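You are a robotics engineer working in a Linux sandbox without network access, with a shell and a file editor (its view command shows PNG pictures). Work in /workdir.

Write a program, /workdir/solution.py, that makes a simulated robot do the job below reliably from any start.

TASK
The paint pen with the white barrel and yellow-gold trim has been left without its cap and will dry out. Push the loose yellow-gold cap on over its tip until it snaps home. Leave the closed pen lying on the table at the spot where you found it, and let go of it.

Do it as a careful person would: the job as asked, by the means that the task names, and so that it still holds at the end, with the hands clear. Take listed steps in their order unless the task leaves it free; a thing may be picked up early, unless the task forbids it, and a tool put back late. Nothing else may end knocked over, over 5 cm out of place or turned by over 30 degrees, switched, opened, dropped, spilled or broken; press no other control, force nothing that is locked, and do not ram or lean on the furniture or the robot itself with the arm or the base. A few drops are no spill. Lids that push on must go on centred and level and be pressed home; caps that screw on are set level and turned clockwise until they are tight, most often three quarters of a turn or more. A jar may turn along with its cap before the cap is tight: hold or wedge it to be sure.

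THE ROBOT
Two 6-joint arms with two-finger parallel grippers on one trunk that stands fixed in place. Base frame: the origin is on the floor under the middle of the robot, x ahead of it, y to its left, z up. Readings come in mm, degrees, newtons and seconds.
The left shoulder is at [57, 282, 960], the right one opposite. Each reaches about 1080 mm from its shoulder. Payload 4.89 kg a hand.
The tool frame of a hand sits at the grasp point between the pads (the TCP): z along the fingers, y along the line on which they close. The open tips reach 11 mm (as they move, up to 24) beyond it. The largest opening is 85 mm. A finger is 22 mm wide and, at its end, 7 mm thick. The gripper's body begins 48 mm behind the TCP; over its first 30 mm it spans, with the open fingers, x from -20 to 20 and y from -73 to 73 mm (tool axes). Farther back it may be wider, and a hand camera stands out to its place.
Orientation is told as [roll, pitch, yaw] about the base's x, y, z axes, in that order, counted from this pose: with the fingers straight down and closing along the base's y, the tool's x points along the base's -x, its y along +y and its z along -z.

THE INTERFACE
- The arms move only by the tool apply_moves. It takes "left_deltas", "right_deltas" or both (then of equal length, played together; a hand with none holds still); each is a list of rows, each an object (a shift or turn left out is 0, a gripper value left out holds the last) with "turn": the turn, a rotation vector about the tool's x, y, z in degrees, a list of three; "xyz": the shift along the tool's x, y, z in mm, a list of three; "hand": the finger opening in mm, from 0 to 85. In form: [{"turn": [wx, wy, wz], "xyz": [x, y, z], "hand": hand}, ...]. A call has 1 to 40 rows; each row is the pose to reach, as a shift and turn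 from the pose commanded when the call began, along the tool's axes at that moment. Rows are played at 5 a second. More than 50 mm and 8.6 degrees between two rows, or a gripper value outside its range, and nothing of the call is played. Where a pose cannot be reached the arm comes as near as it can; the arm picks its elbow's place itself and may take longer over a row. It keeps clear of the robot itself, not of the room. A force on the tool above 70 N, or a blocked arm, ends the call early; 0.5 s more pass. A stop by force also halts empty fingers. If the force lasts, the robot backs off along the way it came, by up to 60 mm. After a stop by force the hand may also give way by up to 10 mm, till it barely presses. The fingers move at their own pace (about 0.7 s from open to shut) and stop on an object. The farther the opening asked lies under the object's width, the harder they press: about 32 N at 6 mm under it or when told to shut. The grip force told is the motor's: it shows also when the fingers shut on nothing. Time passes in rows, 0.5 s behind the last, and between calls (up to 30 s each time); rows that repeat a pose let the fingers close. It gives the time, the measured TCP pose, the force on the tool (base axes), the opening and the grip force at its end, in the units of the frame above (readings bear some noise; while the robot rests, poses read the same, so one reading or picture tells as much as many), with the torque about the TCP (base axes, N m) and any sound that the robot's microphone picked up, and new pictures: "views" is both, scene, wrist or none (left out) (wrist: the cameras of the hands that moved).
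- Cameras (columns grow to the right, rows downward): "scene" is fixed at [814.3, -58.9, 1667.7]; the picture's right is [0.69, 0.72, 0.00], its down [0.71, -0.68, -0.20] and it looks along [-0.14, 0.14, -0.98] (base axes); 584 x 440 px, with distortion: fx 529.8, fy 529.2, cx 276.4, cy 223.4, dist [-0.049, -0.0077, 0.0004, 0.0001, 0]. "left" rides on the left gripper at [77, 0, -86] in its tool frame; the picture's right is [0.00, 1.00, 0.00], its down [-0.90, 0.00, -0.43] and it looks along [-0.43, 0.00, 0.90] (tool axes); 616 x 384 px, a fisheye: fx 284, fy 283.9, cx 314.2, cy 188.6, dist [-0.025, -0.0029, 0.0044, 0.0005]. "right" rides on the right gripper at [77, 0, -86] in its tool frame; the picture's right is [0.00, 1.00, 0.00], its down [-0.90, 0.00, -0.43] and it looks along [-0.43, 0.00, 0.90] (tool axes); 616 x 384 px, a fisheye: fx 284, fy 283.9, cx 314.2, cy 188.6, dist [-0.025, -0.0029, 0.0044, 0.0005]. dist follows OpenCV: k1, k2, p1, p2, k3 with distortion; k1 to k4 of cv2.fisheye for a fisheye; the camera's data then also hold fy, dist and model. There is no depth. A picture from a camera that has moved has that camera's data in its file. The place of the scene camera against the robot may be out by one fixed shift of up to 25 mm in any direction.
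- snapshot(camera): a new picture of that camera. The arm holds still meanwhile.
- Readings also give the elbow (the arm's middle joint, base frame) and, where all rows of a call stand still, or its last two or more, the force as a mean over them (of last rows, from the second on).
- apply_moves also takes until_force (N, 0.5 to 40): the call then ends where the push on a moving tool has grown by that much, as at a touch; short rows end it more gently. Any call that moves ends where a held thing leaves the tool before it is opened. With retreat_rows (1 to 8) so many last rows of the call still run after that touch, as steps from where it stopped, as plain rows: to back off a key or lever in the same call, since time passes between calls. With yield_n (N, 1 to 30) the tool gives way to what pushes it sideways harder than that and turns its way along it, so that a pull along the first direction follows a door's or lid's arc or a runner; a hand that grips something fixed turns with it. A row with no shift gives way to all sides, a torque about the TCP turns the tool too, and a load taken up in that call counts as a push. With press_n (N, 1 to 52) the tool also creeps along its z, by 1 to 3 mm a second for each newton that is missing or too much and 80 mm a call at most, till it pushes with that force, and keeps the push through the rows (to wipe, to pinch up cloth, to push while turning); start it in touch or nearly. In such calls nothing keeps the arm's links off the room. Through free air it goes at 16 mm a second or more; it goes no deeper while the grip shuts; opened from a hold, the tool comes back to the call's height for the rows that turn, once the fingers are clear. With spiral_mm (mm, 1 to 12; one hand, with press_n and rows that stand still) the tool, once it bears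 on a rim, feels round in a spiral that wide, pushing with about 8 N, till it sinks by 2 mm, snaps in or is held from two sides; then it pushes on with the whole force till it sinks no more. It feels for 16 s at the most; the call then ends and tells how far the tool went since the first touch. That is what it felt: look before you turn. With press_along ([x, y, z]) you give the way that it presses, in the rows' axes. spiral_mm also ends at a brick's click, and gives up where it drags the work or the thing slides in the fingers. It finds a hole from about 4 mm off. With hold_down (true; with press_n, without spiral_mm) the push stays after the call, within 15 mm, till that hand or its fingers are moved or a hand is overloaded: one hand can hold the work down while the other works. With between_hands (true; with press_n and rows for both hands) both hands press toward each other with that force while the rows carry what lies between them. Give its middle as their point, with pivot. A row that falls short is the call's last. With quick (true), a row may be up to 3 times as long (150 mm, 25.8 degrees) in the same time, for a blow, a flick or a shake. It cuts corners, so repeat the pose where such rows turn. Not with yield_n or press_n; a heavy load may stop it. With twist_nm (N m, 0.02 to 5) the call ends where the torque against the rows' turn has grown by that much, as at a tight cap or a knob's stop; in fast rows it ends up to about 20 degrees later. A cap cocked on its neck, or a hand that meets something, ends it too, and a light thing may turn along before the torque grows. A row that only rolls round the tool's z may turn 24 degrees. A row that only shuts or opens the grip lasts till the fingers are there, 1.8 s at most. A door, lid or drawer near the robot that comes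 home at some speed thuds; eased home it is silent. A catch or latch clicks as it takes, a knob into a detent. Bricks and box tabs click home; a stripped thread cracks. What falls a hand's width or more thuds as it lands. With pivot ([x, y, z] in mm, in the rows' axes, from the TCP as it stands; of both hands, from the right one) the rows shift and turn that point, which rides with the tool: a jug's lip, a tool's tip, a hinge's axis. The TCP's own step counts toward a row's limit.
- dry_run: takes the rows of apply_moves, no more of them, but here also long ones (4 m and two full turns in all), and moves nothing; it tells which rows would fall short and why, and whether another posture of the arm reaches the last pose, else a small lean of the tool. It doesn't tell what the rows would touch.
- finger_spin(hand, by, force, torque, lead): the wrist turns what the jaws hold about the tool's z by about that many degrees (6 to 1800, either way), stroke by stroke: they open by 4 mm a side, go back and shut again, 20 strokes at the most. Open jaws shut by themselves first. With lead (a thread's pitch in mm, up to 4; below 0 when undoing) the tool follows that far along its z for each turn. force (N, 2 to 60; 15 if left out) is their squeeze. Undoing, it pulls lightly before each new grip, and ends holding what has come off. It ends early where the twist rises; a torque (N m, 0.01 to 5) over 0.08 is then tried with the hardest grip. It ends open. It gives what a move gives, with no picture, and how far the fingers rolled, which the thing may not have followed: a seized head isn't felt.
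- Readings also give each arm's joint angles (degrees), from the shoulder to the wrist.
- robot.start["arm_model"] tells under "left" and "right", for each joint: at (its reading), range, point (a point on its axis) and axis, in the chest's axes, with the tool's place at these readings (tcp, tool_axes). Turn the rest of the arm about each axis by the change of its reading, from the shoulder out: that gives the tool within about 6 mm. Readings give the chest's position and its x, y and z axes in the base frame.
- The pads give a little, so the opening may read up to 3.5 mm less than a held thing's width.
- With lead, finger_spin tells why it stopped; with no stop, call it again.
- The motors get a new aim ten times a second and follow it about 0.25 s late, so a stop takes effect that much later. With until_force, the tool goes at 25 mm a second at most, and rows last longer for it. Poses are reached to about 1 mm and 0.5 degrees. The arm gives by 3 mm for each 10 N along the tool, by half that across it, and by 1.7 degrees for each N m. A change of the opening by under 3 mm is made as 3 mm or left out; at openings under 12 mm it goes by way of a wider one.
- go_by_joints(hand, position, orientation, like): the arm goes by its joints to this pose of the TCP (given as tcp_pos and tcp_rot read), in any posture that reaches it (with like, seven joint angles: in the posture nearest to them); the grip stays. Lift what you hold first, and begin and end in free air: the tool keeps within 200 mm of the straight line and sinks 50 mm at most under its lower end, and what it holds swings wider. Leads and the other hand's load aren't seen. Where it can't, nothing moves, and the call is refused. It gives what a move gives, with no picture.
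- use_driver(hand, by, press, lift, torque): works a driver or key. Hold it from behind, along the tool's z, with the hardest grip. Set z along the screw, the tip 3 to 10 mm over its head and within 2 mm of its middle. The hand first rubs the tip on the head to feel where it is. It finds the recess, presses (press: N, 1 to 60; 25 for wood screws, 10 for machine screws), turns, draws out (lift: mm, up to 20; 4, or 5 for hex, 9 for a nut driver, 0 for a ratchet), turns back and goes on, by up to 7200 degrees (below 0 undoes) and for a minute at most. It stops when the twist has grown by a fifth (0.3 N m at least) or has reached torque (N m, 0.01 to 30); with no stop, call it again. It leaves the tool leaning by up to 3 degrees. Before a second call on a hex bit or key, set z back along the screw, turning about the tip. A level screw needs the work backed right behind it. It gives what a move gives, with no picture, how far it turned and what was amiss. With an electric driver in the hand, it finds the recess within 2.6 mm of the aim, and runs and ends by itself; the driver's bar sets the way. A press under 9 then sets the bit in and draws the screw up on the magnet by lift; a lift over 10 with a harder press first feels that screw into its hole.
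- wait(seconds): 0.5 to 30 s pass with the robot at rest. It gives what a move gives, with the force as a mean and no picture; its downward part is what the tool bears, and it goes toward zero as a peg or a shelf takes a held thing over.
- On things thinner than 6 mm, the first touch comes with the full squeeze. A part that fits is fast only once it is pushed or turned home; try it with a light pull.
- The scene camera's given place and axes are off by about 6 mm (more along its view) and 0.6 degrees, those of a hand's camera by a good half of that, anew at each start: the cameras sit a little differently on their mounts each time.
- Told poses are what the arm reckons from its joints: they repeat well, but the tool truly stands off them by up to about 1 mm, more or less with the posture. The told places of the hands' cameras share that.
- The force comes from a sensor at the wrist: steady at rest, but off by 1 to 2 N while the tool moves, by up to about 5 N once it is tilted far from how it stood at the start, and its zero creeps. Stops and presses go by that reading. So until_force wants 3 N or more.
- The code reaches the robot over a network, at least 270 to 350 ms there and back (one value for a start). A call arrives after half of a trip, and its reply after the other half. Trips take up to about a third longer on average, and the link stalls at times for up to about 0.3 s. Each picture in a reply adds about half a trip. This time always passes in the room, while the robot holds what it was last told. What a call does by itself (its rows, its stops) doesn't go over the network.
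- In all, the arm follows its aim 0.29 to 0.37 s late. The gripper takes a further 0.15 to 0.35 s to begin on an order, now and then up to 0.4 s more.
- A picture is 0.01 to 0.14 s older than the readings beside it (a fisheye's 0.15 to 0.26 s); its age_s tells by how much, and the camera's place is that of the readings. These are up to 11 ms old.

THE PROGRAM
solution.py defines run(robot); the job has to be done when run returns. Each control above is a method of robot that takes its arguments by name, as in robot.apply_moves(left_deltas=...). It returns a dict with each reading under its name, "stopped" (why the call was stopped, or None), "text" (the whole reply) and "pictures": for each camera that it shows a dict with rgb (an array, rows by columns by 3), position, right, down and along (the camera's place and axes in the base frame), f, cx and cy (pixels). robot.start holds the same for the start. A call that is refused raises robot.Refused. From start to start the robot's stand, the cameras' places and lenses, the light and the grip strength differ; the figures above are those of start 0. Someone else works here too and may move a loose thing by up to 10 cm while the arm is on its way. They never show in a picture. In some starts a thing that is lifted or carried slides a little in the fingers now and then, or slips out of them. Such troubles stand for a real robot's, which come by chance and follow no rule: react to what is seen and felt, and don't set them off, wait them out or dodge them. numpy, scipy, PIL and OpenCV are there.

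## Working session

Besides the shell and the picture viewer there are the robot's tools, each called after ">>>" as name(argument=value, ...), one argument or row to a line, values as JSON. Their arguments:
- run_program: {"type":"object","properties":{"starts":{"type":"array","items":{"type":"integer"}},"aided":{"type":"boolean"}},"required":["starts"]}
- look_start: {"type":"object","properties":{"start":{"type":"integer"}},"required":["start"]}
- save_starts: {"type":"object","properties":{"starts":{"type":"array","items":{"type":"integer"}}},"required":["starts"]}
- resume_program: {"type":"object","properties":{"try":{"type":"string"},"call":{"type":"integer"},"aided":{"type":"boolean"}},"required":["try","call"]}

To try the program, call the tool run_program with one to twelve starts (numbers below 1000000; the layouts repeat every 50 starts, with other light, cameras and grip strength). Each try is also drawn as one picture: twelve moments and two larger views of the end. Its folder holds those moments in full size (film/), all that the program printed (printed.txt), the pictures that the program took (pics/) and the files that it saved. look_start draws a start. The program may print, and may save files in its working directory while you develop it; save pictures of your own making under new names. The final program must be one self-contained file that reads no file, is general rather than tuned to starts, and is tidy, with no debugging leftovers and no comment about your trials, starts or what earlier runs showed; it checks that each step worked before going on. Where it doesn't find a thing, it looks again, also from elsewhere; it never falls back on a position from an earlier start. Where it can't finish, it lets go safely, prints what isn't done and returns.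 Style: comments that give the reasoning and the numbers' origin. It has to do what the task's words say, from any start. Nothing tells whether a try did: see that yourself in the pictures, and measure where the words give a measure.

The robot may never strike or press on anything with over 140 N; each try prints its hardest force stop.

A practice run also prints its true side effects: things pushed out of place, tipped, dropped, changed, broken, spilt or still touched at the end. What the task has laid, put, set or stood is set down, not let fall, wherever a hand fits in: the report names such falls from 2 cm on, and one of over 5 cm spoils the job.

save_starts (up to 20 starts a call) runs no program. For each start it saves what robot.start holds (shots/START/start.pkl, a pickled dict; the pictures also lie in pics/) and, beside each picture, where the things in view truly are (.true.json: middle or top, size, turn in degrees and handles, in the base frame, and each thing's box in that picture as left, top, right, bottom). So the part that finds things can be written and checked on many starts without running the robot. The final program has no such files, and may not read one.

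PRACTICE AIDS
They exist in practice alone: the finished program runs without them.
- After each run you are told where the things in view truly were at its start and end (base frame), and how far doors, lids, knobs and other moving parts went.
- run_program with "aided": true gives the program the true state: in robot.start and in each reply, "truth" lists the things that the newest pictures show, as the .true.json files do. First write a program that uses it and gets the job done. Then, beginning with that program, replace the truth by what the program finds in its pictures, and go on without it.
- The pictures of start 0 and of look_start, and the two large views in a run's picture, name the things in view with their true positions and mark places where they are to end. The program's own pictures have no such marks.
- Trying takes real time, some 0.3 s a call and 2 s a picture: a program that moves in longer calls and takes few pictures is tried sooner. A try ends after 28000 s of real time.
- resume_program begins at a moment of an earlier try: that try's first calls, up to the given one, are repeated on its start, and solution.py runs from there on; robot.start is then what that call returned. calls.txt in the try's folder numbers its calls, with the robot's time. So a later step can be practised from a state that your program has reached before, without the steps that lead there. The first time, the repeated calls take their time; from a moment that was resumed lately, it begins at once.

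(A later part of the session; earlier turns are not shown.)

```bash
cd /workdir && sed -n 720,1060p solution.py
```

```text
        ends.append((arm, p, R, inward))
        costs.append(np.where(off_axis < 3, (off_axis / 1.5) ** 2 + np.abs(roll) / 20 + 2 * strain,
                              np.inf))
    cost = costs[0][:, None] + costs[1]
    pairs = np.unravel_index(np.argsort(cost, axis=None)[:300], cost.shape)
    clear = least_gap(*[arm.balls(p[k], R[k]) for (arm, p, R, _), k in zip(ends, pairs)]) > 25
    best = cheapest(np.where(clear, cost[pairs], np.inf))
    if best is None:
        return None
    return Press(cost[pairs][best], [(arm, p[k[best]], R[k[best]], inward)
                                     for (arm, p, R, inward), k in zip(ends, pairs)])


def plan_path(arm, other, p, R, table):
    """Poses from where the arm is to (p, R), clear of the table and the other arm, or None.

    The tool turns as it would with evenly moving joints, which is the way round that the wrist's
    range allows. The TCP goes straight, or bowed upward, backward or outward if it must.
    """
    q_from, q_to = arm.joints(arm.p, arm.R), arm.joints(p, R)
    if np.isnan(q_from + q_to).any():
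        return None
    swept = Rotation.from_matrix(arm.tool_axes(np.linspace(q_from, q_to, 21)))
    degrees = np.degrees(np.max((swept[:-1].inv() * swept[1:]).magnitude())) * 20
    obstacle = other.balls(other.p, other.R, with_load=True)
    # A load is carried low, so that it doesn't fall far if it slips. An empty hand passes over
    # the standing cap.
    headroom = 12 if arm.load else CAP.length + 15
    bows = itertools.product((0, 12, 25, 50, 110), (0, 30, 80, 180), (0, 80, 200))
    for up, back, out in sorted(bows, key=lambda bow: 2 * bow[0] + bow[1] + bow[2]):
        length = np.linalg.norm(p - arm.p) + 2 * np.linalg.norm([up, back, out])
        # Eased at both ends, the fastest row is 1.5 times the mean: 39 mm or 7.5 degrees.
        t = np.linspace(0, 1, 2 + int(max(length / 26, degrees / 5)))[:, None]
        t = t * t * (3 - 2 * t)
        ps = (arm.p + t * (p - arm.p)
              + np.sin(np.pi * t) * (up * UP - back * X - out * arm.side * Y))
        Rs = arm.tool_axes(q_from + t * (q_to - q_from))
        height = np.minimum(arm.lowest(ps, Rs, with_load=True), ps[:, 2] - tip_depth(Rs, 30))
        gap = least_gap(arm.balls(ps, Rs, with_load=True), obstacle)
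        q = arm.joints(ps, Rs)
        # The ends may be nearer a joint's limit, the table or the other arm than the way between
        # should be.
        if (np.all(q > np.minimum(JOINT_LOW, q_from - 2))
                and np.all(q < np.maximum(JOINT_HIGH, q_from + 2))
                and np.all(np.abs(np.diff(q, axis=0)) < 25)
                and height.min() > min(table + headroom, height[0] - 3, height[-1] - 3)
                and gap.min() > min(25, gap[0] - 3, max(gap[-1] - 3, 5))):
            return list(zip(ps[1:], Rs[1:]))
    return None


# ---------------------------------------------------------------- the controls

USUAL_TABLE = 750.0     # only where the search for the table's height begins
STIFFNESS = 1.1         # N for each mm that one hand's aim goes on against the other, as measured
HARDEST_PUSH = 47.0     # N; a push fit takes 45 at most


class Rig:
    """The robot's controls, in the base frame. Each move checks that the loads are still held."""

    def __init__(self, robot):
        self.robot = robot
        self.arms = [Arm(name, robot.start) for name in ("left", "right")]
        self.table = USUAL_TABLE
        self.last_seen = {}     # a point for PEN and one for CAP
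        self.cap_views = []     # the latest ones that showed the cap where it now rests
        self.snapped = False    # whether the cap is known to be home
        for arm in self.arms:
            self.view(arm, robot.start["pictures"][arm.name])

    def other(self, arm):
        return self.arms[arm is self.arms[0]]

    def remember(self, thing, place):
        self.last_seen[CAP if thing is CAP else PEN] = middle(thing, place)

    def scene(self):
        return View(self.robot.snapshot(camera="scene")["pictures"]["scene"])

    def view(self, arm, picture=None):
        picture = picture or self.robot.snapshot(camera=arm.name)["pictures"][arm.name]
        if arm.mount is None and arm.gap > WIDE - 2:
            shift, score = View(picture).mount_error(arm)
            arm.mount = shift if score > 0.45 else None     # a true match is 0.55 to 0.8
        return View(picture, 0.0 if arm.mount is None else arm.R @ arm.mount)

    def find(self, arm, thing, near, doubt=0.0):
        """Look for a thing on the table with the arm's camera."""
        earlier = self.cap_views if thing is CAP else ()
        seen = self.view(arm).find(thing, self.table, doubt, near, earlier)
        if seen:
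            self.remember(thing, seen.place)
            if thing is CAP:
                self.cap_views = self.cap_views[-3:] + [seen.view]
        return seen

    def play(self, arm, rows, **options):
        """One call. Tells whether it ended at the touch that until_force asked for."""
        try:
            reply = self.robot.apply_moves(**{arm.name + "_deltas": rows}, **options)
        except self.robot.Refused as refusal:
            raise Setback(f"a move was refused: {refusal}")
        self.snapped |= "snap" in str(reply.get("heard"))
        stopped = reply["stopped"]
        touched = bool(stopped) and "until_force" in options and "as was asked" in stopped
        if stopped and not touched:
            reply = self.robot.wait(seconds=1)      # fingers that lost their load shut meanwhile
        slipped = []
        for each in self.arms:
            each.read(reply)
            if each.load:
                self.remember(each.load.thing, each.held_place())
                if each.gap < each.load.thing.radius:
                    slipped.append(each.load.thing.name)
                    each.load = None
        if slipped:
            raise Slip(f"the {' and the '.join(slipped)} slipped out of the fingers")
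        if stopped and not touched:
            arm.unsure = True
            raise Setback(f"a move was stopped: {stopped}")
        return touched

    def follow(self, arm, poses, opening=None, **options):
        """Go through the poses, in calls short enough to turn by less than 180 degrees."""
        for first in range(0, len(poses), 22):
            rows = [{"xyz": (arm.R.T @ (p - arm.p)).tolist(),
                     "turn": Rotation.from_matrix(arm.R.T @ R).as_rotvec(degrees=True).tolist(),
                     **({} if opening is None else {"hand": opening})}
                    for p, R in poses[first:first + 22]]
            if self.play(arm, rows, **options):
                return True
        return False

    def glide(self, arm, p, R=None, step=10.0, **options):
        """A short straight move, of step mm or 4 degrees a row at most."""
        twist = Rotation.from_matrix(arm.R.T @ (arm.R if R is None else R)).as_rotvec(degrees=True)
        count = 1 + int(max(np.linalg.norm(p - arm.p) / step, np.linalg.norm(twist) / 4))
        return self.follow(arm, [
            (arm.p + t * (p - arm.p), arm.R @ turn(twist, t * np.linalg.norm(twist)))
            for t in np.arange(1, count + 1) / count], **options)

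    def nudge(self, arm, shift):
        """Shift the arm's aim, which under load lies beyond the tool, and let the force settle."""
        self.play(arm, [{"xyz": (arm.R.T @ shift).tolist()}] * 3)

    def push_until_snap(self, arm, direction, unloaded, gives_way):
        """Push ever harder, by 4 N a step. Tells whether that was enough to have the cap home."""
        for _ in range(16):
            if self.snapped or (unloaded - arm.force) @ direction > HARDEST_PUSH:
                return True
            if gives_way():
                break
            self.nudge(arm, 4 / STIFFNESS * direction)
        return False

    def travel(self, arm, p, R, opening=None):
        poses = plan_path(arm, self.other(arm), p, R, self.table)
        if poses is None:
            raise Setback(f"there is no free way for the {arm.name} arm")
        self.follow(arm, poses, opening)
        if np.linalg.norm(arm.p - p) > 30:
            raise Setback(f"the {arm.name} arm fell short")

    def bring(self, arm, place, **options):
        """Put the load at a place close by, with the least turn of the hand."""
        axis = arm.held_place().axis
        R = turn(np.cross(axis, place.axis), angle_between(axis, place.axis)) @ arm.R
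        return self.glide(arm, *arm.carrying(place, R), step=5, **options)

    def grip(self, arm, opening):
        self.play(arm, [{"hand": opening}] * 2)

    def let_go(self, arm):
        """Open and draw back: along the fingers, then inward too, where the reach would end."""
        arm.load, arm.unsure = None, False
        self.grip(arm, AJAR - 4)
        back = -arm.R[:, 2]
        self.follow(arm, [(arm.p + along * back - inward * X, arm.R)
                          for along, inward in ((8, 0), (22, 0), (36, 4), (50, 10))])

    def park(self, arm):
        if np.linalg.norm(arm.p - arm.home[0]) > 10:
            self.travel(arm, *arm.home)

    def make_room(self, arm, point):
        """Get the other arm away from where this one is going to work."""
        other = self.other(arm)
        if not other.load:
            self.park(other)
            return
        # Two hands with their cameras, each up to 110 mm from its TCP, and a margin.
        short = 260 - other.side * (point[1] - other.p[1])
        if short > 10:
            other.unsure = True     # so that it puts its load down, if it can't get there
            self.travel(other, other.p - other.side * short * Y, other.R)
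            other.unsure = False


# ---------------------------------------------------------------- the job

HOVERS = (110, 60, 30)      # mm short of a grasp at which the hand looks again
FLUSH = 1.2                 # mm; a loose cap stands 2 off the shoulder, and 0.6 is the error


class Job:
    """The steps of the job. Which one comes next follows from what is in the hands."""

    def __init__(self, robot):
        self.rig = Rig(robot)
        self.first_view = View(robot.start["pictures"]["scene"])
        self.pen_arm, self.cap_arm = self.rig.arms
        self.spot = None            # the pen's Place when it was first seen
        self.cap_spot = None        # ... and the cap's middle
        self.table_felt = False
        self.misses = 0             # how often the cap has caught on the tip
        self.pressed_here = False   # whether a press was tried where the pen now lies

    def step(self):
        """Take the next step. Tells whether the job is done."""
        rig, pen_arm, cap_arm = self.rig, self.pen_arm, self.cap_arm
        if self.spot is None:
            self.survey()
        elif not pen_arm.load:
            seen = self.search(pen_arm, PEN)
            rig.snapped = rig.snapped and seen.thing is CAPPED
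            if not (self.needs_pressing(seen.thing) and self.press_home(seen.place)):
                self.fetch(pen_arm, seen)
        elif pen_arm.load.thing is CAPPED:
            if rig.snapped:
                return self.finish()
            self.set_aside(pen_arm)     # to where it can be pressed
        elif cap_arm.load:
            self.join()
        else:
            self.fetch(cap_arm, self.find_cap())
        return False

    def recover(self, afresh):
        """After a setback: empty hands draw back, and a load that may sit badly is put down.

        Afresh, both hands are emptied and parked, so that the next try gets other grips and ways.
        """
        rig = self.rig
        for arm in rig.arms:
            # Only wide open fingers, or those a pen's length over the table, are surely clear.
            if not arm.load and arm.p[2] < rig.table + CAPPED.length and arm.gap < WIDE - 2:
                rig.let_go(arm)
        for arm in rig.arms:
            if arm.load and (arm.unsure or afresh):
                self.put_down(arm)
        if afresh:
            for arm in rig.arms:
                with contextlib.suppress(Setback):
                    rig.park(arm)

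    def needs_pressing(self, thing):
        return thing is CAPPED and not self.rig.snapped

    def work_spot(self):
        """Halfway between where the two things lay: the table is known to be free there."""
        pen = middle(PEN, self.spot)
        cap = pen if self.cap_spot is None else self.cap_spot
        return np.append((pen + cap)[:2] / 2, self.rig.table)

    # ------------------------------------------------------------ finding

    def survey(self):
        """Measure where the pen lies, and with it the table's height."""
        rig = self.rig
        first = self.first_view.find(PEN, rig.table, doubt=50)
        height = first.place.end[2] - PEN.radius if first else rig.table
        cap = self.first_view.find(CAP, height)
        for seen in filter(None, (first, cap)):
            rig.remember(seen.thing, seen.place)
        if first and cap and cap.place.end[1] > first.place.end[1]:
            self.cap_arm, self.pen_arm = rig.arms
        # From well back, the hand leaves the pen in the scene camera's sight.
        place = self.search(self.pen_arm, PEN, back=290, doubt=50).place
        rig.table = place.end[2] - PEN.radius
        # The scene camera is too far off its told place to measure by, but it shows well whether
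        # the pen has been moved since the start.
        now = first and rig.scene().find(PEN, height, near=middle(PEN, first.place))
        if now and np.linalg.norm(now.place.end - first.place.end) > 8:
            place = Place(place.end + first.place.end - now.place.end, first.place.axis)
        self.spot = place

    def points_to_search(self, arm, thing):
        """Where the thing last was, then where the scene camera shows it, then all round."""
        rig = self.rig
        if thing in rig.last_seen:
            yield rig.last_seen[thing]
        rig.park(arm)
        seen = rig.scene().find(thing, rig.table, doubt=0 if thing is CAP else 40)
        if seen:
            yield middle(seen.thing, seen.place)
        # A vantage takes in about 400 by 300 mm. With no hint, the sweep covers the arms' reach.
        around = rig.last_seen.get(thing, rig.last_seen.get(PEN, (EASY_REACH - 160) * X))
        for ahead, aside in itertools.product((0, 160, -120), (0, -230, 230)):
            yield around + ahead * X + aside * Y

    def search(self, arm, thing, back=80, doubt=0.0):
        """Find a thing with the arm's camera. Steep views tell best how the cap lies or stands."""
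        rig = self.rig
        for point in self.points_to_search(arm, thing):
            point = np.append(point[:2], rig.table)
            pose = plan_vantage(arm, point, back, 190 + doubt)
            if pose is None:
                continue
            rig.make_room(arm, point)
            if plan_path(arm, rig.other(arm), *pose, rig.table) is None:
                continue
            rig.travel(arm, *pose, opening=WIDE)
            seen = rig.find(arm, thing, point, doubt)
            if seen:
                return seen
        raise GiveUp(f"the {thing.name} is nowhere to be seen on the table")

    def find_cap(self):
        """Find the cap. If it lies, look into one of its ends, to learn which is its mouth."""
        rig, arm = self.rig, self.cap_arm
        seen = self.search(arm, CAP)
        centre, axis = middle(CAP, seen.place), seen.place.axis
        if self.cap_spot is None:
            self.cap_spot = centre
        if stands(seen.place):
            return seen
        pose = plan_vantage(arm, centre, 90, 100, [axis, -axis])
        if pose is None:
            return seen
        rig.travel(arm, *pose)
        seen = rig.find(arm, CAP, centre)
        if seen is None:
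            raise Setback("the cap went out of sight")
        place = seen.place
        if stands(place):
            return seen
        if place.axis @ (seen.view.eye - centre) < 0:
            place = end_for_end(place)
        return seen._replace(place=place if seen.view.is_mouth(place) else end_for_end(place))
```

```bash
cd /workdir && sed -n 1060,1391p solution.py
```

```text
    # ------------------------------------------------------------ picking up

    def fetch(self, arm, seen):
        """Pick a thing up. One that lies awkwardly is only moved to where it can be taken well."""
        rig, thing = self.rig, seen.thing

        def cost(hand):     # the other hand's help costs a second pick-up
            grasp = plan_grasp(hand, thing, seen.place, rig.table)
            return np.inf if grasp is None else grasp.cost + (0 if hand is arm else 12)

        hand = min(rig.arms, key=cost)
        if np.isinf(cost(hand)):
            raise GiveUp(f"the {thing.name} lies out of reach")
        if hand.load:
            self.set_aside(hand)
        grasp = self.approach(hand, seen)
        self.pinch(hand, thing, grasp)
        if grasp.swivels:
            rig.let_go(hand)
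            return
        self.lift(hand, thing, grasp.place)
        if hand is arm and grasp.handy:
            self.check_load(arm)
        else:
            self.set_aside(hand)

    def approach(self, arm, seen):
        """Come down over a thing by stages, looking again at each: someone may move it."""
        rig = self.rig
        level = 0
        for _ in range(15):
            thing, place = seen.thing, seen.place
            grasp = plan_grasp(arm, thing, place, rig.table)
            if grasp is None:
                raise Setback(f"the {thing.name} has got out of the {arm.name} hand's reach")
            if level == len(HOVERS):
                return grasp
            hover = grasp.p + HOVERS[level] * unit((not stands(place)) * UP - grasp.R[:, 2])
            hovers = hover - np.arange(0, 60, 5)[:, None] * X   # the reach shrinks with the height
            hover = hovers[np.argmax(arm.strain(hovers, grasp.R) < 1)]
            rig.make_room(arm, middle(thing, place))
            rig.travel(arm, hover, grasp.R, opening=AJAR)
            seen = rig.find(arm, thing, middle(thing, place), 0 if self.table_felt else 8)
            if seen is None or seen.thing is not thing or stands(seen.place) != stands(place):
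                raise Setback(f"the {thing.name} is no longer seen as it was")
            if thing is CAP and seen.place.axis @ place.axis < 0:
                seen = seen._replace(place=end_for_end(seen.place))
            if not self.table_felt:
                rig.table = seen.place.end[2] - thing.radius
            moved = (np.linalg.norm(seen.place.end - place.end) > (4 if level else 12)
                     or angle_between(seen.place.axis, place.axis) > 8)
            level = max(level - 1, 0) if moved else level + 1
        raise Setback(f"the {seen.thing.name} does not come to rest")

    def pinch(self, arm, thing, grasp):
        """Go down the last stretch by feel, and close the fingers."""
        rig = self.rig
        rig.cap_views = []
        if stands(grasp.place):
            rig.glide(arm, grasp.p - 28 * grasp.R[:, 2], grasp.R)
            clear = not rig.glide(arm, grasp.p, step=4, until_force=5)
        else:
            # A lying thing is only 13 mm high: the tips feel for the table and close just over it.
            rig.glide(arm, grasp.p + 25 * UP, grasp.R, opening=grasp.opening)
            clear = (not rig.glide(arm, grasp.p + 6 * UP, step=4, until_force=5)
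                     and rig.glide(arm, grasp.p - 9 * UP, step=1, until_force=3))
            if clear:
                ajar, shut = (tip_depth(arm.R, gap) for gap in (grasp.opening, 2 * thing.radius))
                if not self.table_felt:
                    rig.table, self.table_felt = arm.p[2] - ajar, True
                rig.glide(arm, arm.p + max(0.8, 0.5 + shut - ajar) * UP)
        if not clear:
            raise Setback(f"the fingers did not get down round the {thing.name}")
        rig.grip(arm, 0)

    def lift(self, arm, thing, place):
        if not 10 < arm.gap < 19:       # the pen is 13 mm thick, the cap across its clip 16
            raise Setback(f"the fingers missed the {thing.name}")
        arm.hold(thing, place)
        # Closing, the pads centre the thing and square it up.
        arm.load = Load(thing, arm.load.end * [1, 0, 1], unit(arm.load.axis * [1, 0, 1]))
        self.rig.glide(arm, arm.p + 18 * UP, step=5)

    def check_load(self, arm):
        """See how the load sits; it may have slid along the pads or turned between them."""
        thing, place = arm.load.thing, arm.held_place()
        _, across, along = arm.R.T
        # The camera looks along the plane that the load turns in: only the long pen shows a turn.
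        seen = self.rig.view(arm).refine(thing, place, np.array([7 * place.axis, across, along]),
                                         np.array([(0.3 if thing is CAP else 4) * across,
                                                   np.cross(across, place.axis)]))
        if seen.score < 0.3:            # half hidden by the fingers, a load matches by 0.4 or more
            arm.unsure = True
            raise Setback(f"the {thing.name} does not sit in the fingers as it should")
        arm.hold(thing, seen.place)

    # ------------------------------------------------------------ putting down

    def lay(self, arm, places):
        """Lay the load at the first of the places that the arm can reach, or else straight down."""
        rig = self.rig
        for place in places:
            pose = plan_laying(arm, place, rig.table)
            if pose and plan_path(arm, rig.other(arm), pose[0] + 18 * UP, pose[1], rig.table):
                rig.travel(arm, pose[0] + 18 * UP, pose[1])
                break
        # 5 N is enough to level a pen that has turned in the fingers and comes down end first.
        rig.glide(arm, np.append(arm.p[:2], rig.table - 10), step=2, until_force=5)
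        rig.let_go(arm)

    def put_down(self, arm):
        """Lay the load right under where it is, turning it as little as can be."""
        thing, place = arm.load.thing, arm.held_place()
        axis = self.spot.axis if stands(place) else flat(place.axis)
        self.lay(arm, [lying(thing, middle(thing, place), turn(UP, degrees) @ axis, self.rig.table)
                       for degrees in (0, 30, -30, 70, -70, 120, -120, 180)])

    def set_aside(self, arm):
        """Lay the load where its own arm can take it well, and clear of the other part."""
        rig, thing, held = self.rig, arm.load.thing, arm.held_place()
        owner, other = (self.cap_arm, PEN) if thing is CAP else (self.pen_arm, CAP)
        rig.make_room(arm, self.work_spot())

        def cost(place):
            plans = [plan_grasp(owner, thing, place, rig.table)]
            if self.needs_pressing(thing):
                plans.append(plan_press(rig.arms, place, rig.table))
            centre = middle(thing, place)
            # The other part must lie clear of half a pen and of the open fingers.
            crowded = (thing is not CAPPED and other in rig.last_seen
                       and np.linalg.norm(centre - rig.last_seen[other]) < 110)
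            return (sum(plan.cost if plan else np.inf for plan in plans) + 20 * crowded
                    + np.linalg.norm(centre - middle(thing, held)) / 100
                    + angle_between(place.axis, held.axis) / 90)

        # The things lay near the end of the arms' reach, so the places are a little nearer.
        row = self.work_spot() - 35 * X
        places = [lying(thing, row + aside * Y, turn(UP, heading) @ X, rig.table)
                  for aside, heading in grid(range(-110, 111, 55), range(0, 360, 30)).T]
        self.pressed_here = False
        self.lay(arm, sorted(places, key=cost))

    def put_back(self, arm):
        """Lay the pen at its spot, pointing as it did if the hand can turn so."""
        rig, centre, axis = self.rig, middle(PEN, self.spot), self.spot.axis
        rig.make_room(arm, centre)
        self.lay(arm, [lying(arm.load.thing, centre, turn(UP, degrees) @ axis, rig.table)
                       for degrees in (0, 10, -10, 30, -30, 60, -60, 90, -90, 135, -135, 180)])

    def finish(self):
        """Lay the closed pen where it was found, and see that it lies there with its cap home."""
        rig, arm = self.rig, self.pen_arm
        rig.park(self.cap_arm)
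        self.check_load(arm)
        self.put_back(arm)
        seen = rig.find(arm, PEN, middle(PEN, self.spot))
        if seen is None:
            raise Setback("the pen is not seen where it was laid")
        rig.snapped = seen.thing is CAPPED and seen.view.cap_gap(seen.place) < FLUSH
        if not rig.snapped:
            raise Setback("the cap is not home")
        # The pen may roll by 7 mm, until it rests on the cap's clip.
        off = np.linalg.norm((middle(PEN, seen.place) - middle(PEN, self.spot))[:2])
        if off > 15 or angle_between(seen.place.axis, self.spot.axis) > 15:
            raise Setback(f"the pen lies {off:.0f} mm off its spot, or askew")
        return True

    # ------------------------------------------------------------ putting the cap on

    def join(self):
        """Hold the parts in line, then slide the cap on and push."""
        rig, pen_arm, cap_arm = self.rig, self.pen_arm, self.cap_arm
        plan = plan_join(pen_arm, cap_arm, self.work_spot())
        if plan is None:
            pen_arm.unsure = cap_arm.unsure = True
            raise Setback("held so, the parts cannot be brought together")
        pen, pen_R, cap_R = plan
        if plan_path(pen_arm, cap_arm, *pen_arm.carrying(pen, pen_R), rig.table) is None:
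            rig.make_room(pen_arm, pen.end)
        rig.travel(pen_arm, *pen_arm.carrying(pen, pen_R))
        rig.travel(cap_arm, *cap_arm.carrying(Place(pen.end + 35 * pen.axis, -pen.axis), cap_R))
        self.line_up(pen)
        self.push_on()

    def line_up(self, planned):
        """Measure both parts with both hand cameras and correct, until the cap faces the nib."""
        rig, pen_arm, cap_arm = self.rig, self.pen_arm, self.cap_arm
        for gap in (14, 7, 7, 7, 7):
            if angle_between(pen_arm.held_place().axis, planned.axis) > 3:
                rig.bring(pen_arm, planned)
            nib = pen_arm.held_place()
            rig.bring(cap_arm, Place(nib.end + gap * nib.axis, -nib.axis), until_force=5)
            views = [rig.view(pen_arm), rig.view(cap_arm)]
            for arm, parts, enough in ((pen_arm, [PEN, PEN], 0.22),
                                       (cap_arm, [front_part(CAP, 11), CAP], 0.4)):
                place, score = triangulate(views, parts, arm.held_place())
                if score < enough:      # true matches are about a third higher
                    arm.unsure = True
                    raise Setback(f"the {parts[1].name} is not seen where it should be held")
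                arm.hold(parts[1], place)
            nib, mouth = pen_arm.held_place(), cap_arm.held_place()
            aside = np.linalg.norm(np.cross(mouth.end - nib.end, nib.axis))
            if gap < 10 and aside < 0.8 and angle_between(nib.axis, -mouth.axis) < 2.5:
                return
        cap_arm.unsure = True
        raise Setback("the cap does not come into line with the pen")

    def push_on(self):
        """Slide the cap over the tip, push until it snaps or a grip yields, then pull lightly."""
        rig, pen_arm, cap_arm = self.rig, self.pen_arm, self.cap_arm
        axis, unloaded = pen_arm.held_place().axis, cap_arm.force

        def depth():
            return (pen_arm.held_place().end - cap_arm.held_place().end) @ axis

        def push():
            return (cap_arm.force - unloaded) @ axis

        def slide_on():
            rig.glide(cap_arm, cap_arm.p - (SEAT + 4 - depth()) * axis, step=3, until_force=6)

        # If either part slips now, it may hang from the other, so both would have to be put down.
        pen_arm.unsure = cap_arm.unsure = True
        slide_on()
        reached = depth()
        if reached < SEAT - 8:          # the cap runs free to within 3 mm of the shoulder
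            rig.glide(cap_arm, cap_arm.p + (reached + 30) * axis, step=5)
            # Stopped at the very nib, or twice over, it may be held the wrong way round.
            self.misses += 1
            pen_arm.unsure, cap_arm.unsure = False, reached < 3 or self.misses % 2 == 0
            raise Setback(f"the cap caught {reached:.0f} mm onto the tip")
        # Once the hands have come closer than the seat allows, a part is sliding in the fingers.
        rig.push_until_snap(cap_arm, -axis, unloaded, lambda: depth() > SEAT + 2)
        # Ease off into a pull of about 3 N; it takes 5 or more to pull a snapped cap off. Taking
        # the arms for stiffer than they are keeps from overshooting.
        deepest = depth()
        for _ in range(8):
            if push() < -2.5 or depth() < deepest - 2.5:
                break
            rig.nudge(cap_arm, (push() + 3.5) / (1.6 * STIFFNESS) * axis)
        rig.snapped = push() < -2.5
        if not rig.snapped:
            slide_on()
        pen_arm.load, pen_arm.unsure = pen_arm.load._replace(thing=CAPPED), False
        rig.let_go(cap_arm)

    def press_home(self, place):
        """Press the lying pen between both hands. Tells whether it lay so that this could be tried.

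        Along the pen, a grip holds only about as much as it squeezes with (some 30 N), and the
        snap can take more. Pressed from its ends, the pen needs no friction.
        """
        rig = self.rig
        plan = plan_press(rig.arms, place, rig.table)
        # Round the work spot there is room for both hands.
        if (plan is None or self.pressed_here or any(arm.load for arm in rig.arms)
                or np.linalg.norm(middle(PEN, place) - self.work_spot()) > 130):
            return False
        self.pressed_here = True
        for arm in rig.arms:
            rig.park(arm)
        # The fingers come down clear of the ends, also of a cap that has slid part way off.
        for (arm, p, R, inward), margin in zip(plan.ends, (10, 25)):
            down = p - margin * inward
            rig.travel(arm, down + 30 * UP, R, opening=0)
            if (rig.glide(arm, down + 6 * UP, step=4, until_force=5)
                    or not rig.glide(arm, down - 9 * UP, step=1, until_force=3)):
                raise Setback("the fingers did not get down beside the pen")
            rig.glide(arm, arm.p + UP)
        (stop, at_butt, _, axis), (pusher, at_top, _, _) = plan.ends
        rig.glide(stop, stop.p + 9 * axis, step=3)
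        unloaded = pusher.force

        def overlap():
            """By how much the fingers have come closer than the closed pen is long."""
            return ((stop.p - at_butt) - (pusher.p - at_top)) @ axis

        # The pads and the fingers give by 3 mm under the hardest push; at 8 the pen has got away.
        if rig.glide(pusher, pusher.p - (8 - overlap()) * axis, step=2, until_force=5):
            rig.snapped = rig.push_until_snap(pusher, -axis, unloaded, lambda: overlap() > 8)
        rig.glide(pusher, pusher.p + ((pusher.force - unloaded) @ axis / STIFFNESS + 8) * axis)
        for arm, _, _, inward in plan.ends:
            rig.follow(arm, [(arm.p - 8 * inward + up * UP, arm.R) for up in (0, 10, 30)])
        if not rig.snapped:
            raise Setback("the pen gave way under the press")
        rig.park(self.cap_arm)
        return True

    # ------------------------------------------------------------ leaving

    def leave(self):
        """Put down what is still held, and take both hands back to where they began."""
        rig = self.rig
        for arm in (self.cap_arm, self.pen_arm):
            tidy = self.put_back if arm is self.pen_arm else self.set_aside
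            for action in (tidy, self.put_down, lambda hand: self.lay(hand, [])):
                with contextlib.suppress(Setback):
                    if arm.load:
                        action(arm)
            with contextlib.suppress(Setback):
                if arm.gap < AJAR - 8:
                    rig.let_go(arm)
                rig.park(arm)


def run(robot):
    job = Job(robot)
    setbacks, troubled, stuck = [], False, False
    try:
        # With no trouble the job takes 5 steps, or 8 if the cap has to be pressed home.
        for _ in range(120):
            try:
                if troubled:
                    job.recover(afresh=stuck)
                    troubled = False
                if job.step():
                    print("Done: the cap is snapped home and the pen lies where it was found.")
                    return
            except Setback as setback:
                print(f"Setback: {setback}.")
                troubled = True
                stuck = setbacks[-1:] == [str(setback)] and not isinstance(setback, Slip)
                setbacks.append(str(setback))
                if len(setbacks) > 30:
                    break
        raise GiveUp("too many steps went wrong")
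    except GiveUp as reason:
        left = "known to lie at its spot" if job.rig.snapped else "capped"
        print(f"Not done: the pen is not {left}, because {reason}.")
    finally:
        job.leave()
```

>>> run_program(
  starts=[500,501,502,503,504,505,506,507,508,509,510,511],
)

```text
start 500: the program ran to its end; ended at 121 s after 63 calls; force stops 0; side effects: none; picture: runs/025_start500/film.png
truly, at the start (base frame, mm): paint pen middle [871.0, 113.0, 766.0], turned -1.0 degrees; pen cap middle [880.0, -99.0, 777.0], turned -90.0 degrees
truly, at the end (base frame, mm): paint pen middle [876.0, 113.0, 767.0], turned 179.0 degrees; pen cap middle [876.0, 166.0, 766.0], turned -1.0 degrees
truly, parts that move: brayer roller turns from 0 (shut) to 360 (open) degrees: 0.3 at the start, 0.3 to 0.3 on the way, 0.3 at the end; sepia ink pad lid turns from 0 (shut) to 170 (open) degrees: -0 at the start, -0 to -0 on the way, -0 at the end
Done: the cap is snapped home and the pen lies where it was found.

start 501: the program ran to its end; ended at 472 s after 239 calls; force stops 0; side effects: none; picture: runs/025_start501/film.png
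truly, at the start (base frame, mm): paint pen middle [871.0, 163.0, 766.0], turned -1.0 degrees; pen cap middle [880.0, -49.0, 777.0], turned -90.0 degrees
truly, at the end (base frame, mm): paint pen middle [872.0, 161.0, 767.0], turned -2.0 degrees; pen cap middle [873.0, 215.0, 768.0], turned 180.0 degrees
truly, parts that move: brayer roller turns from 0 (shut) to 360 (open) degrees: 0.3 at the start, 0.3 to 0.3 on the way, 0.3 at the end; sepia ink pad lid turns from 0 (shut) to 170 (open) degrees: -0 at the start, -0 to -0 on the way, -0 at the end; heat tool switch slides from 0 (shut) to 12 (open) mm: 0 at the start, 0 to 0 on the way, 0 at the end; teal paint flip lid turns from 0 (shut) to 160 (open) degrees: -0 at the start, -0 to -0 on the way, -0 at the end
Setback: the cap slipped out of the fingers.
Setback: the pen slipped out of the fingers.
Setback: the cap slipped out of the fingers.
Setback: the cap slipped out of the fingers.
Setback: the cap slipped out of the fingers.
Setback: the pen is not seen where it should be held.
Done: the cap is snapped home and the pen lies where it was found.

start 502: the program ran to its end; ended at 125 s after 62 calls; force stops 0; side effects: none; picture: runs/025_start502/film.png
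truly, at the start (base frame, mm): paint pen middle [971.0, 113.0, 766.0], turned -1.0 degrees
truly, at the end (base frame, mm): paint pen middle [970.0, 114.0, 768.0], turned 8.0 degrees; pen cap middle [970.0, 168.0, 768.0], turned -89.0 degrees
truly, parts that move: brayer roller turns from 0 (shut) to 360 (open) degrees: 0.3 at the start, 0.3 to 0.3 on the way, 0.3 at the end; sepia ink pad lid turns from 0 (shut) to 170 (open) degrees: -0 at the start, -0 to -0 on the way, -0 at the end
Done: the cap is snapped home and the pen lies where it was found.

start 503: the program ran to its end; ended at 125 s after 64 calls; force stops 0; side effects: none; picture: runs/025_start503/film.png
truly, at the start (base frame, mm): paint pen middle [921.0, 113.0, 766.0], turned -1.0 degrees; pen cap middle [930.0, -99.0, 777.0], turned -90.0 degrees
truly, at the end (base frame, mm): paint pen middle [928.0, 113.0, 767.0], turned 179.0 degrees
truly, parts that move: brayer roller turns from 0 (shut) to 360 (open) degrees: 0.3 at the start, 0.3 to 0.3 on the way, 0.3 at the end; sepia ink pad lid turns from 0 (shut) to 170 (open) degrees: -0 at the start, -0 to -0 on the way, -0 at the end; heat tool switch slides from 0 (shut) to 12 (open) mm: 0 at the start, 0 to 0 on the way, 0 at the end
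Done: the cap is snapped home and the pen lies where it was found.

start 504: the program ran to its end; ended at 175 s after 89 calls; force stops 0; side effects: none; picture: runs/025_start504/film.png
truly, at the start (base frame, mm): paint pen middle [921.0, 63.0, 766.0], turned -1.0 degrees
truly, at the end (base frame, mm): paint pen middle [921.0, 63.0, 767.0], turned 1.0 degrees; pen cap middle [921.0, 116.0, 767.0], turned -1.0 degrees
truly, parts that move: brayer roller turns from 0 (shut) to 360 (open) degrees: 0.3 at the start, 0.3 to 0.3 on the way, 0.3 at the end; sepia ink pad lid turns from 0 (shut) to 170 (open) degrees: -0 at the start, -0 to -0 on the way, -0 at the end; heat tool switch slides from 0 (shut) to 12 (open) mm: 0 at the start, 0 to 0 on the way, 0 at the end
Setback: the cap slipped out of the fingers.
Done: the cap is snapped home and the pen lies where it was found.

start 505: the program ran to its end; ended at 157 s after 83 calls; force stops 0; side effects: none; picture: runs/025_start505/film.png
truly, at the start (base frame, mm): paint pen middle [871.0, 113.0, 766.0], turned -1.0 degrees; pen cap middle [880.0, -99.0, 777.0], turned -90.0 degrees
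truly, at the end (base frame, mm): paint pen middle [879.0, 113.0, 767.0], turned 179.0 degrees; pen cap middle [879.0, 167.0, 766.0], turned -1.0 degrees
truly, parts that move: brayer roller turns from 0 (shut) to 360 (open) degrees: 0.3 at the start, 0.3 to 0.3 on the way, 0.3 at the end; sepia ink pad lid turns from 0 (shut) to 170 (open) degrees: -0 at the start, -0 to -0 on the way, -0 at the end; heat tool switch slides from 0 (shut) to 12 (open) mm: 0 at the start, 0 to 0 on the way, 0 at the end; teal paint flip lid turns from 0 (shut) to 160 (open) degrees: -0 at the start, -0 to -0 on the way, -0 at the end
Setback: the pen slipped out of the fingers.
Done: the cap is snapped home and the pen lies where it was found.

start 506: the program ran to its end; ended at 126 s after 62 calls; force stops 0; side effects: none; picture: runs/025_start506/film.png
truly, at the start (base frame, mm): paint pen middle [871.0, 163.0, 766.0], turned -1.0 degrees; pen cap middle [880.0, -49.0, 777.0], turned -90.0 degrees
truly, at the end (base frame, mm): paint pen middle [878.0, 162.0, 767.0], turned 178.0 degrees; pen cap middle [879.0, 216.0, 766.0], turned -2.0 degrees
truly, parts that move: brayer roller turns from 0 (shut) to 360 (open) degrees: 0.3 at the start, 0.3 to 0.3 on the way, 0.3 at the end; sepia ink pad lid turns from 0 (shut) to 170 (open) degrees: -0 at the start, -0 to -0 on the way, -0 at the end; heat tool switch slides from 0 (shut) to 12 (open) mm: 0 at the start, 0 to 0 on the way, 0 at the end
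Done: the cap is snapped home and the pen lies where it was found.

start 507: the program ran to its end; ended at 125 s after 63 calls; force stops 0; side effects: none; picture: runs/025_start507/film.png
truly, at the start (base frame, mm): paint pen middle [971.0, 113.0, 766.0], turned -1.0 degrees; pen cap middle [980.0, -99.0, 777.0], turned -90.0 degrees
truly, at the end (base frame, mm): paint pen middle [969.0, 114.0, 768.0], turned 6.0 degrees
truly, parts that move: brayer roller turns from 0 (shut) to 360 (open) degrees: 0.3 at the start, 0.3 to 0.3 on the way, 0.3 at the end; sepia ink pad lid turns from 0 (shut) to 170 (open) degrees: -0 at the start, -0 to -0 on the way, -0 at the end
Done: the cap is snapped home and the pen lies where it was found.

start 508: the program ran to its end; ended at 154 s after 83 calls; force stops 0; side effects: none; picture: runs/025_start508/film.png
truly, at the start (base frame, mm): paint pen middle [921.0, 113.0, 766.0], turned -1.0 degrees; pen cap middle [930.0, -99.0, 777.0], turned -90.0 degrees
truly, at the end (base frame, mm): paint pen middle [927.0, 112.0, 767.0], turned 178.0 degrees; pen cap middle [928.0, 166.0, 766.0], turned -2.0 degrees
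truly, parts that move: brayer roller turns from 0 (shut) to 360 (open) degrees: 0.3 at the start, 0.3 to 0.3 on the way, 0.3 at the end; sepia ink pad lid turns from 0 (shut) to 170 (open) degrees: -0 at the start, -0 to -0 on the way, -0 at the end; heat tool switch slides from 0 (shut) to 12 (open) mm: 0 at the start, 0 to 0 on the way, 0 at the end; teal paint flip lid turns from 0 (shut) to 160 (open) degrees: -0 at the start, -0 to -0 on the way, -0 at the end
Setback: the pen slipped out of the fingers.
Done: the cap is snapped home and the pen lies where it was found.

start 509: the program ran to its end; ended at 158 s after 84 calls; force stops 0; side effects: none; picture: runs/025_start509/film.png
truly, at the start (base frame, mm): paint pen middle [921.0, 63.0, 766.0], turned -1.0 degrees; pen cap middle [930.0, -149.0, 777.0], turned -90.0 degrees
truly, at the end (base frame, mm): paint pen middle [921.0, 64.0, 768.0], turned 11.0 degrees
truly, parts that move: brayer roller turns from 0 (shut) to 360 (open) degrees: 0.3 at the start, 0.3 to 0.3 on the way, 0.3 at the end; sepia ink pad lid turns from 0 (shut) to 170 (open) degrees: -0 at the start, -0 to -0 on the way, -0 at the end; teal paint flip lid turns from 0 (shut) to 160 (open) degrees: -0 at the start, -0 to -0 on the way, -0 at the end; heat tool switch slides from 0 (shut) to 12 (open) mm: 0 at the start, 0 to 0 on the way, 0 at the end
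Setback: the pen slipped out of the fingers.
Done: the cap is snapped home and the pen lies where it was found.

start 510: the program ran to its end; ended at 151 s after 80 calls; force stops 0; side effects: none; picture: runs/025_start510/film.png
truly, at the start (base frame, mm): paint pen middle [871.0, 113.0, 766.0], turned -1.0 degrees; pen cap middle [880.0, -99.0, 777.0], turned -90.0 degrees
truly, at the end (base frame, mm): paint pen middle [871.0, 112.0, 767.0], turned 180.0 degrees; pen cap middle [871.0, 166.0, 768.0], turned 0.0 degrees
truly, parts that move: brayer roller turns from 0 (shut) to 360 (open) degrees: 0.3 at the start, 0.3 to 0.3 on the way, 0.3 at the end; sepia ink pad lid turns from 0 (shut) to 170 (open) degrees: -0 at the start, -0 to -0 on the way, -0 at the end; heat tool switch slides from 0 (shut) to 12 (open) mm: 0 at the start, 0 to 0 on the way, 0 at the end
Setback: the capped pen slipped out of the fingers.
Done: the cap is snapped home and the pen lies where it was found.

start 511: the program ran to its end; ended at 122 s after 62 calls; force stops 0; side effects: none; picture: runs/025_start511/film.png
truly, at the start (base frame, mm): paint pen middle [871.0, 163.0, 766.0], turned -1.0 degrees
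truly, at the end (base frame, mm): paint pen middle [876.0, 162.0, 767.0], turned 178.0 degrees; pen cap middle [876.0, 216.0, 766.0], turned -1.0 degrees
truly, parts that move: brayer roller turns from 0 (shut) to 360 (open) degrees: 0.3 at the start, 0.3 to 0.3 on the way, 0.3 at the end; sepia ink pad lid turns from 0 (shut) to 170 (open) degrees: -0 at the start, -0 to -0 on the way, -0 at the end; heat tool switch slides from 0 (shut) to 12 (open) mm: 0 at the start, 0 to 0 on the way, 0 at the end
Done: the cap is snapped home and the pen lies where it was found.
```

```bash
cd /workdir; ls runs/025_start503 runs/025_start503/film; for s in 500 501 502 503 504 505 506 507 508 509 510 511; do ls runs/025_start$s/pics/*.png | tail -1; done; cat runs/025_start501/printed.txt
```

```text
runs/025_start503:
calls.txt
film
film.png
pics
printed.txt
solution.py

runs/025_start503/film:
00_0s.png
01_13s.png
02_25s.png
03_31s.png
04_44s.png
05_56s.png
06_70s.png
07_84s.png
08_95s.png
09_101s.png
10_116s.png
11_125s.png
runs/025_start500/pics/078_left.png
runs/025_start501/pics/278_left.png
runs/025_start502/pics/077_left.png
runs/025_start503/pics/080_left.png
runs/025_start504/pics/109_left.png
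runs/025_start505/pics/103_left.png
runs/025_start506/pics/077_left.png
runs/025_start507/pics/078_left.png
runs/025_start508/pics/103_left.png
runs/025_start509/pics/103_left.png
runs/025_start510/pics/099_left.png
runs/025_start511/pics/077_left.png
Setback: the cap slipped out of the fingers.
Setback: the pen slipped out of the fingers.
Setback: the cap slipped out of the fingers.
Setback: the cap slipped out of the fingers.
Setback: the cap slipped out of the fingers.
Setback: the pen is not seen where it should be held.
Done: the cap is snapped home and the pen lies where it was found.
```

View /workdir/runs/025_start509/film.png

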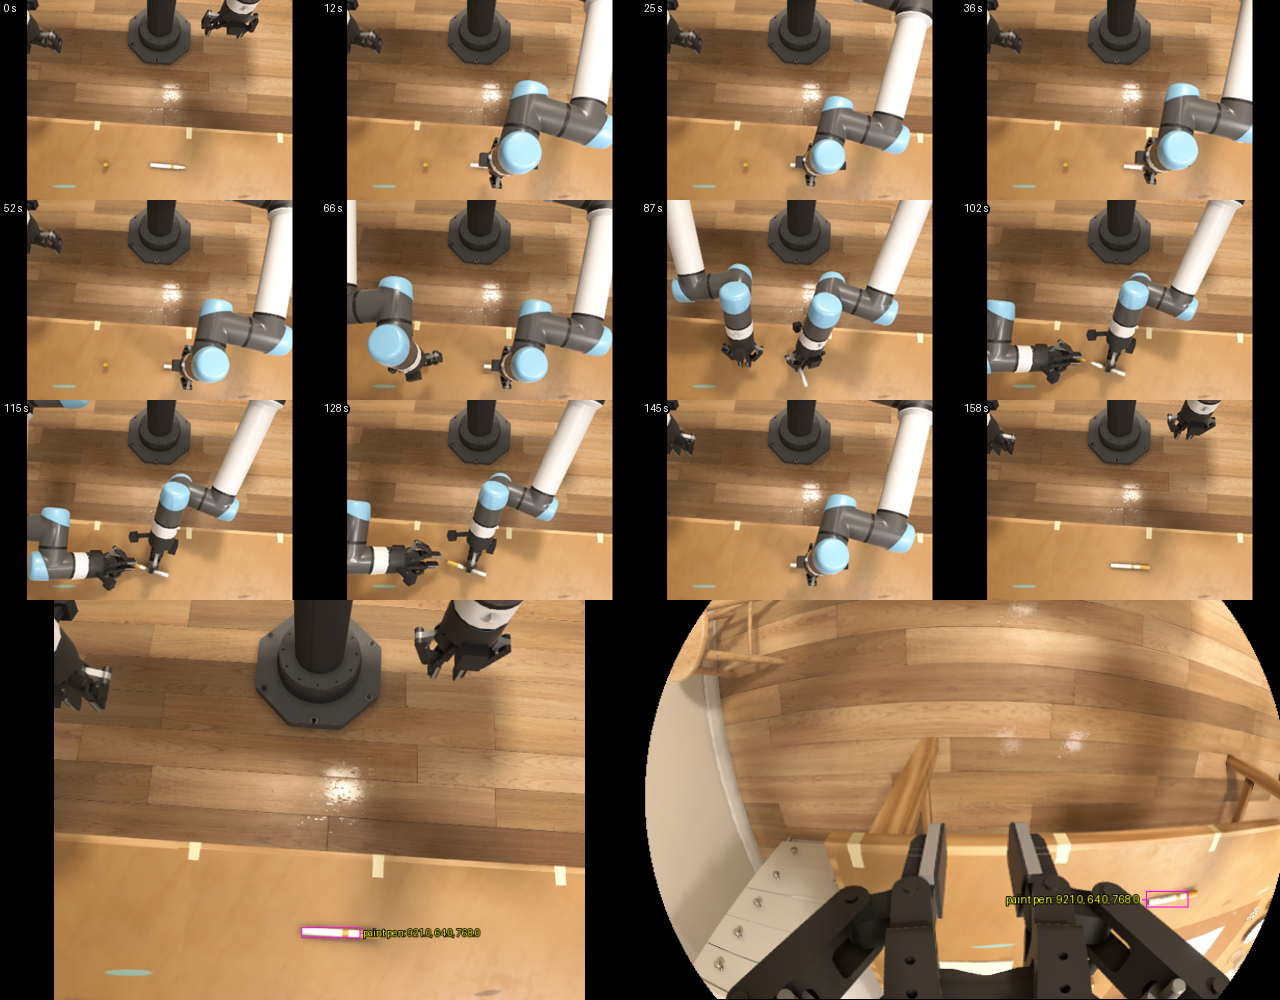

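```bash
cd /workdir; cat > /tmp/ends.py <<'EOF'
import sys, glob, json, numpy as np, cv2
from PIL import Image, ImageDraw
run=sys.argv[1]; out=sys.argv[2]
dirs=sorted(glob.glob(f'/workdir/runs/{run}_start*'))
tiles=[]
for d in dirs:
    f=sorted(p for p in glob.glob(d+'/pics/*.png') if 'scene' not in p)[-1]
    im=Image.open(f).convert('RGB')
    w,h=im.size
    t=im.crop((w//2-200,40,w//2+200,300)).resize((480,312),Image.LANCZOS)
    ImageDraw.Draw(t).text((4,4),d.split('_')[-1]+' '+f.split('/')[-1],fill=(255,0,0))
    tiles.append(t)
W=3;H=(len(tiles)+W-1)//W
sheet=Image.new('RGB',(480*W,312*H))
for i,t in enumerate(tiles): sheet.paste(t,(480*(i%W),312*(i//W)))
sheet.save(out)
EOF
python3 /tmp/ends.py 025 /workdir/pics/ends025.png; for s in 500 501 502 503 504 505 506 507 508 509 510 511; do echo -n "$s: "; grep -ci snap runs/025_start$s/calls.txt; done; head -5 runs/025_start509/calls.txt | cut -c1-250
```

```text
500: 18
501: 65
502: 18
503: 18
504: 26
505: 23
506: 18
507: 18
508: 23
509: 23
510: 24
511: 18
1 3.7 s apply_moves
2 4.0 s snapshot
3 4.9 s snapshot
4 7.8 s apply_moves
5 8.2 s snapshot
```

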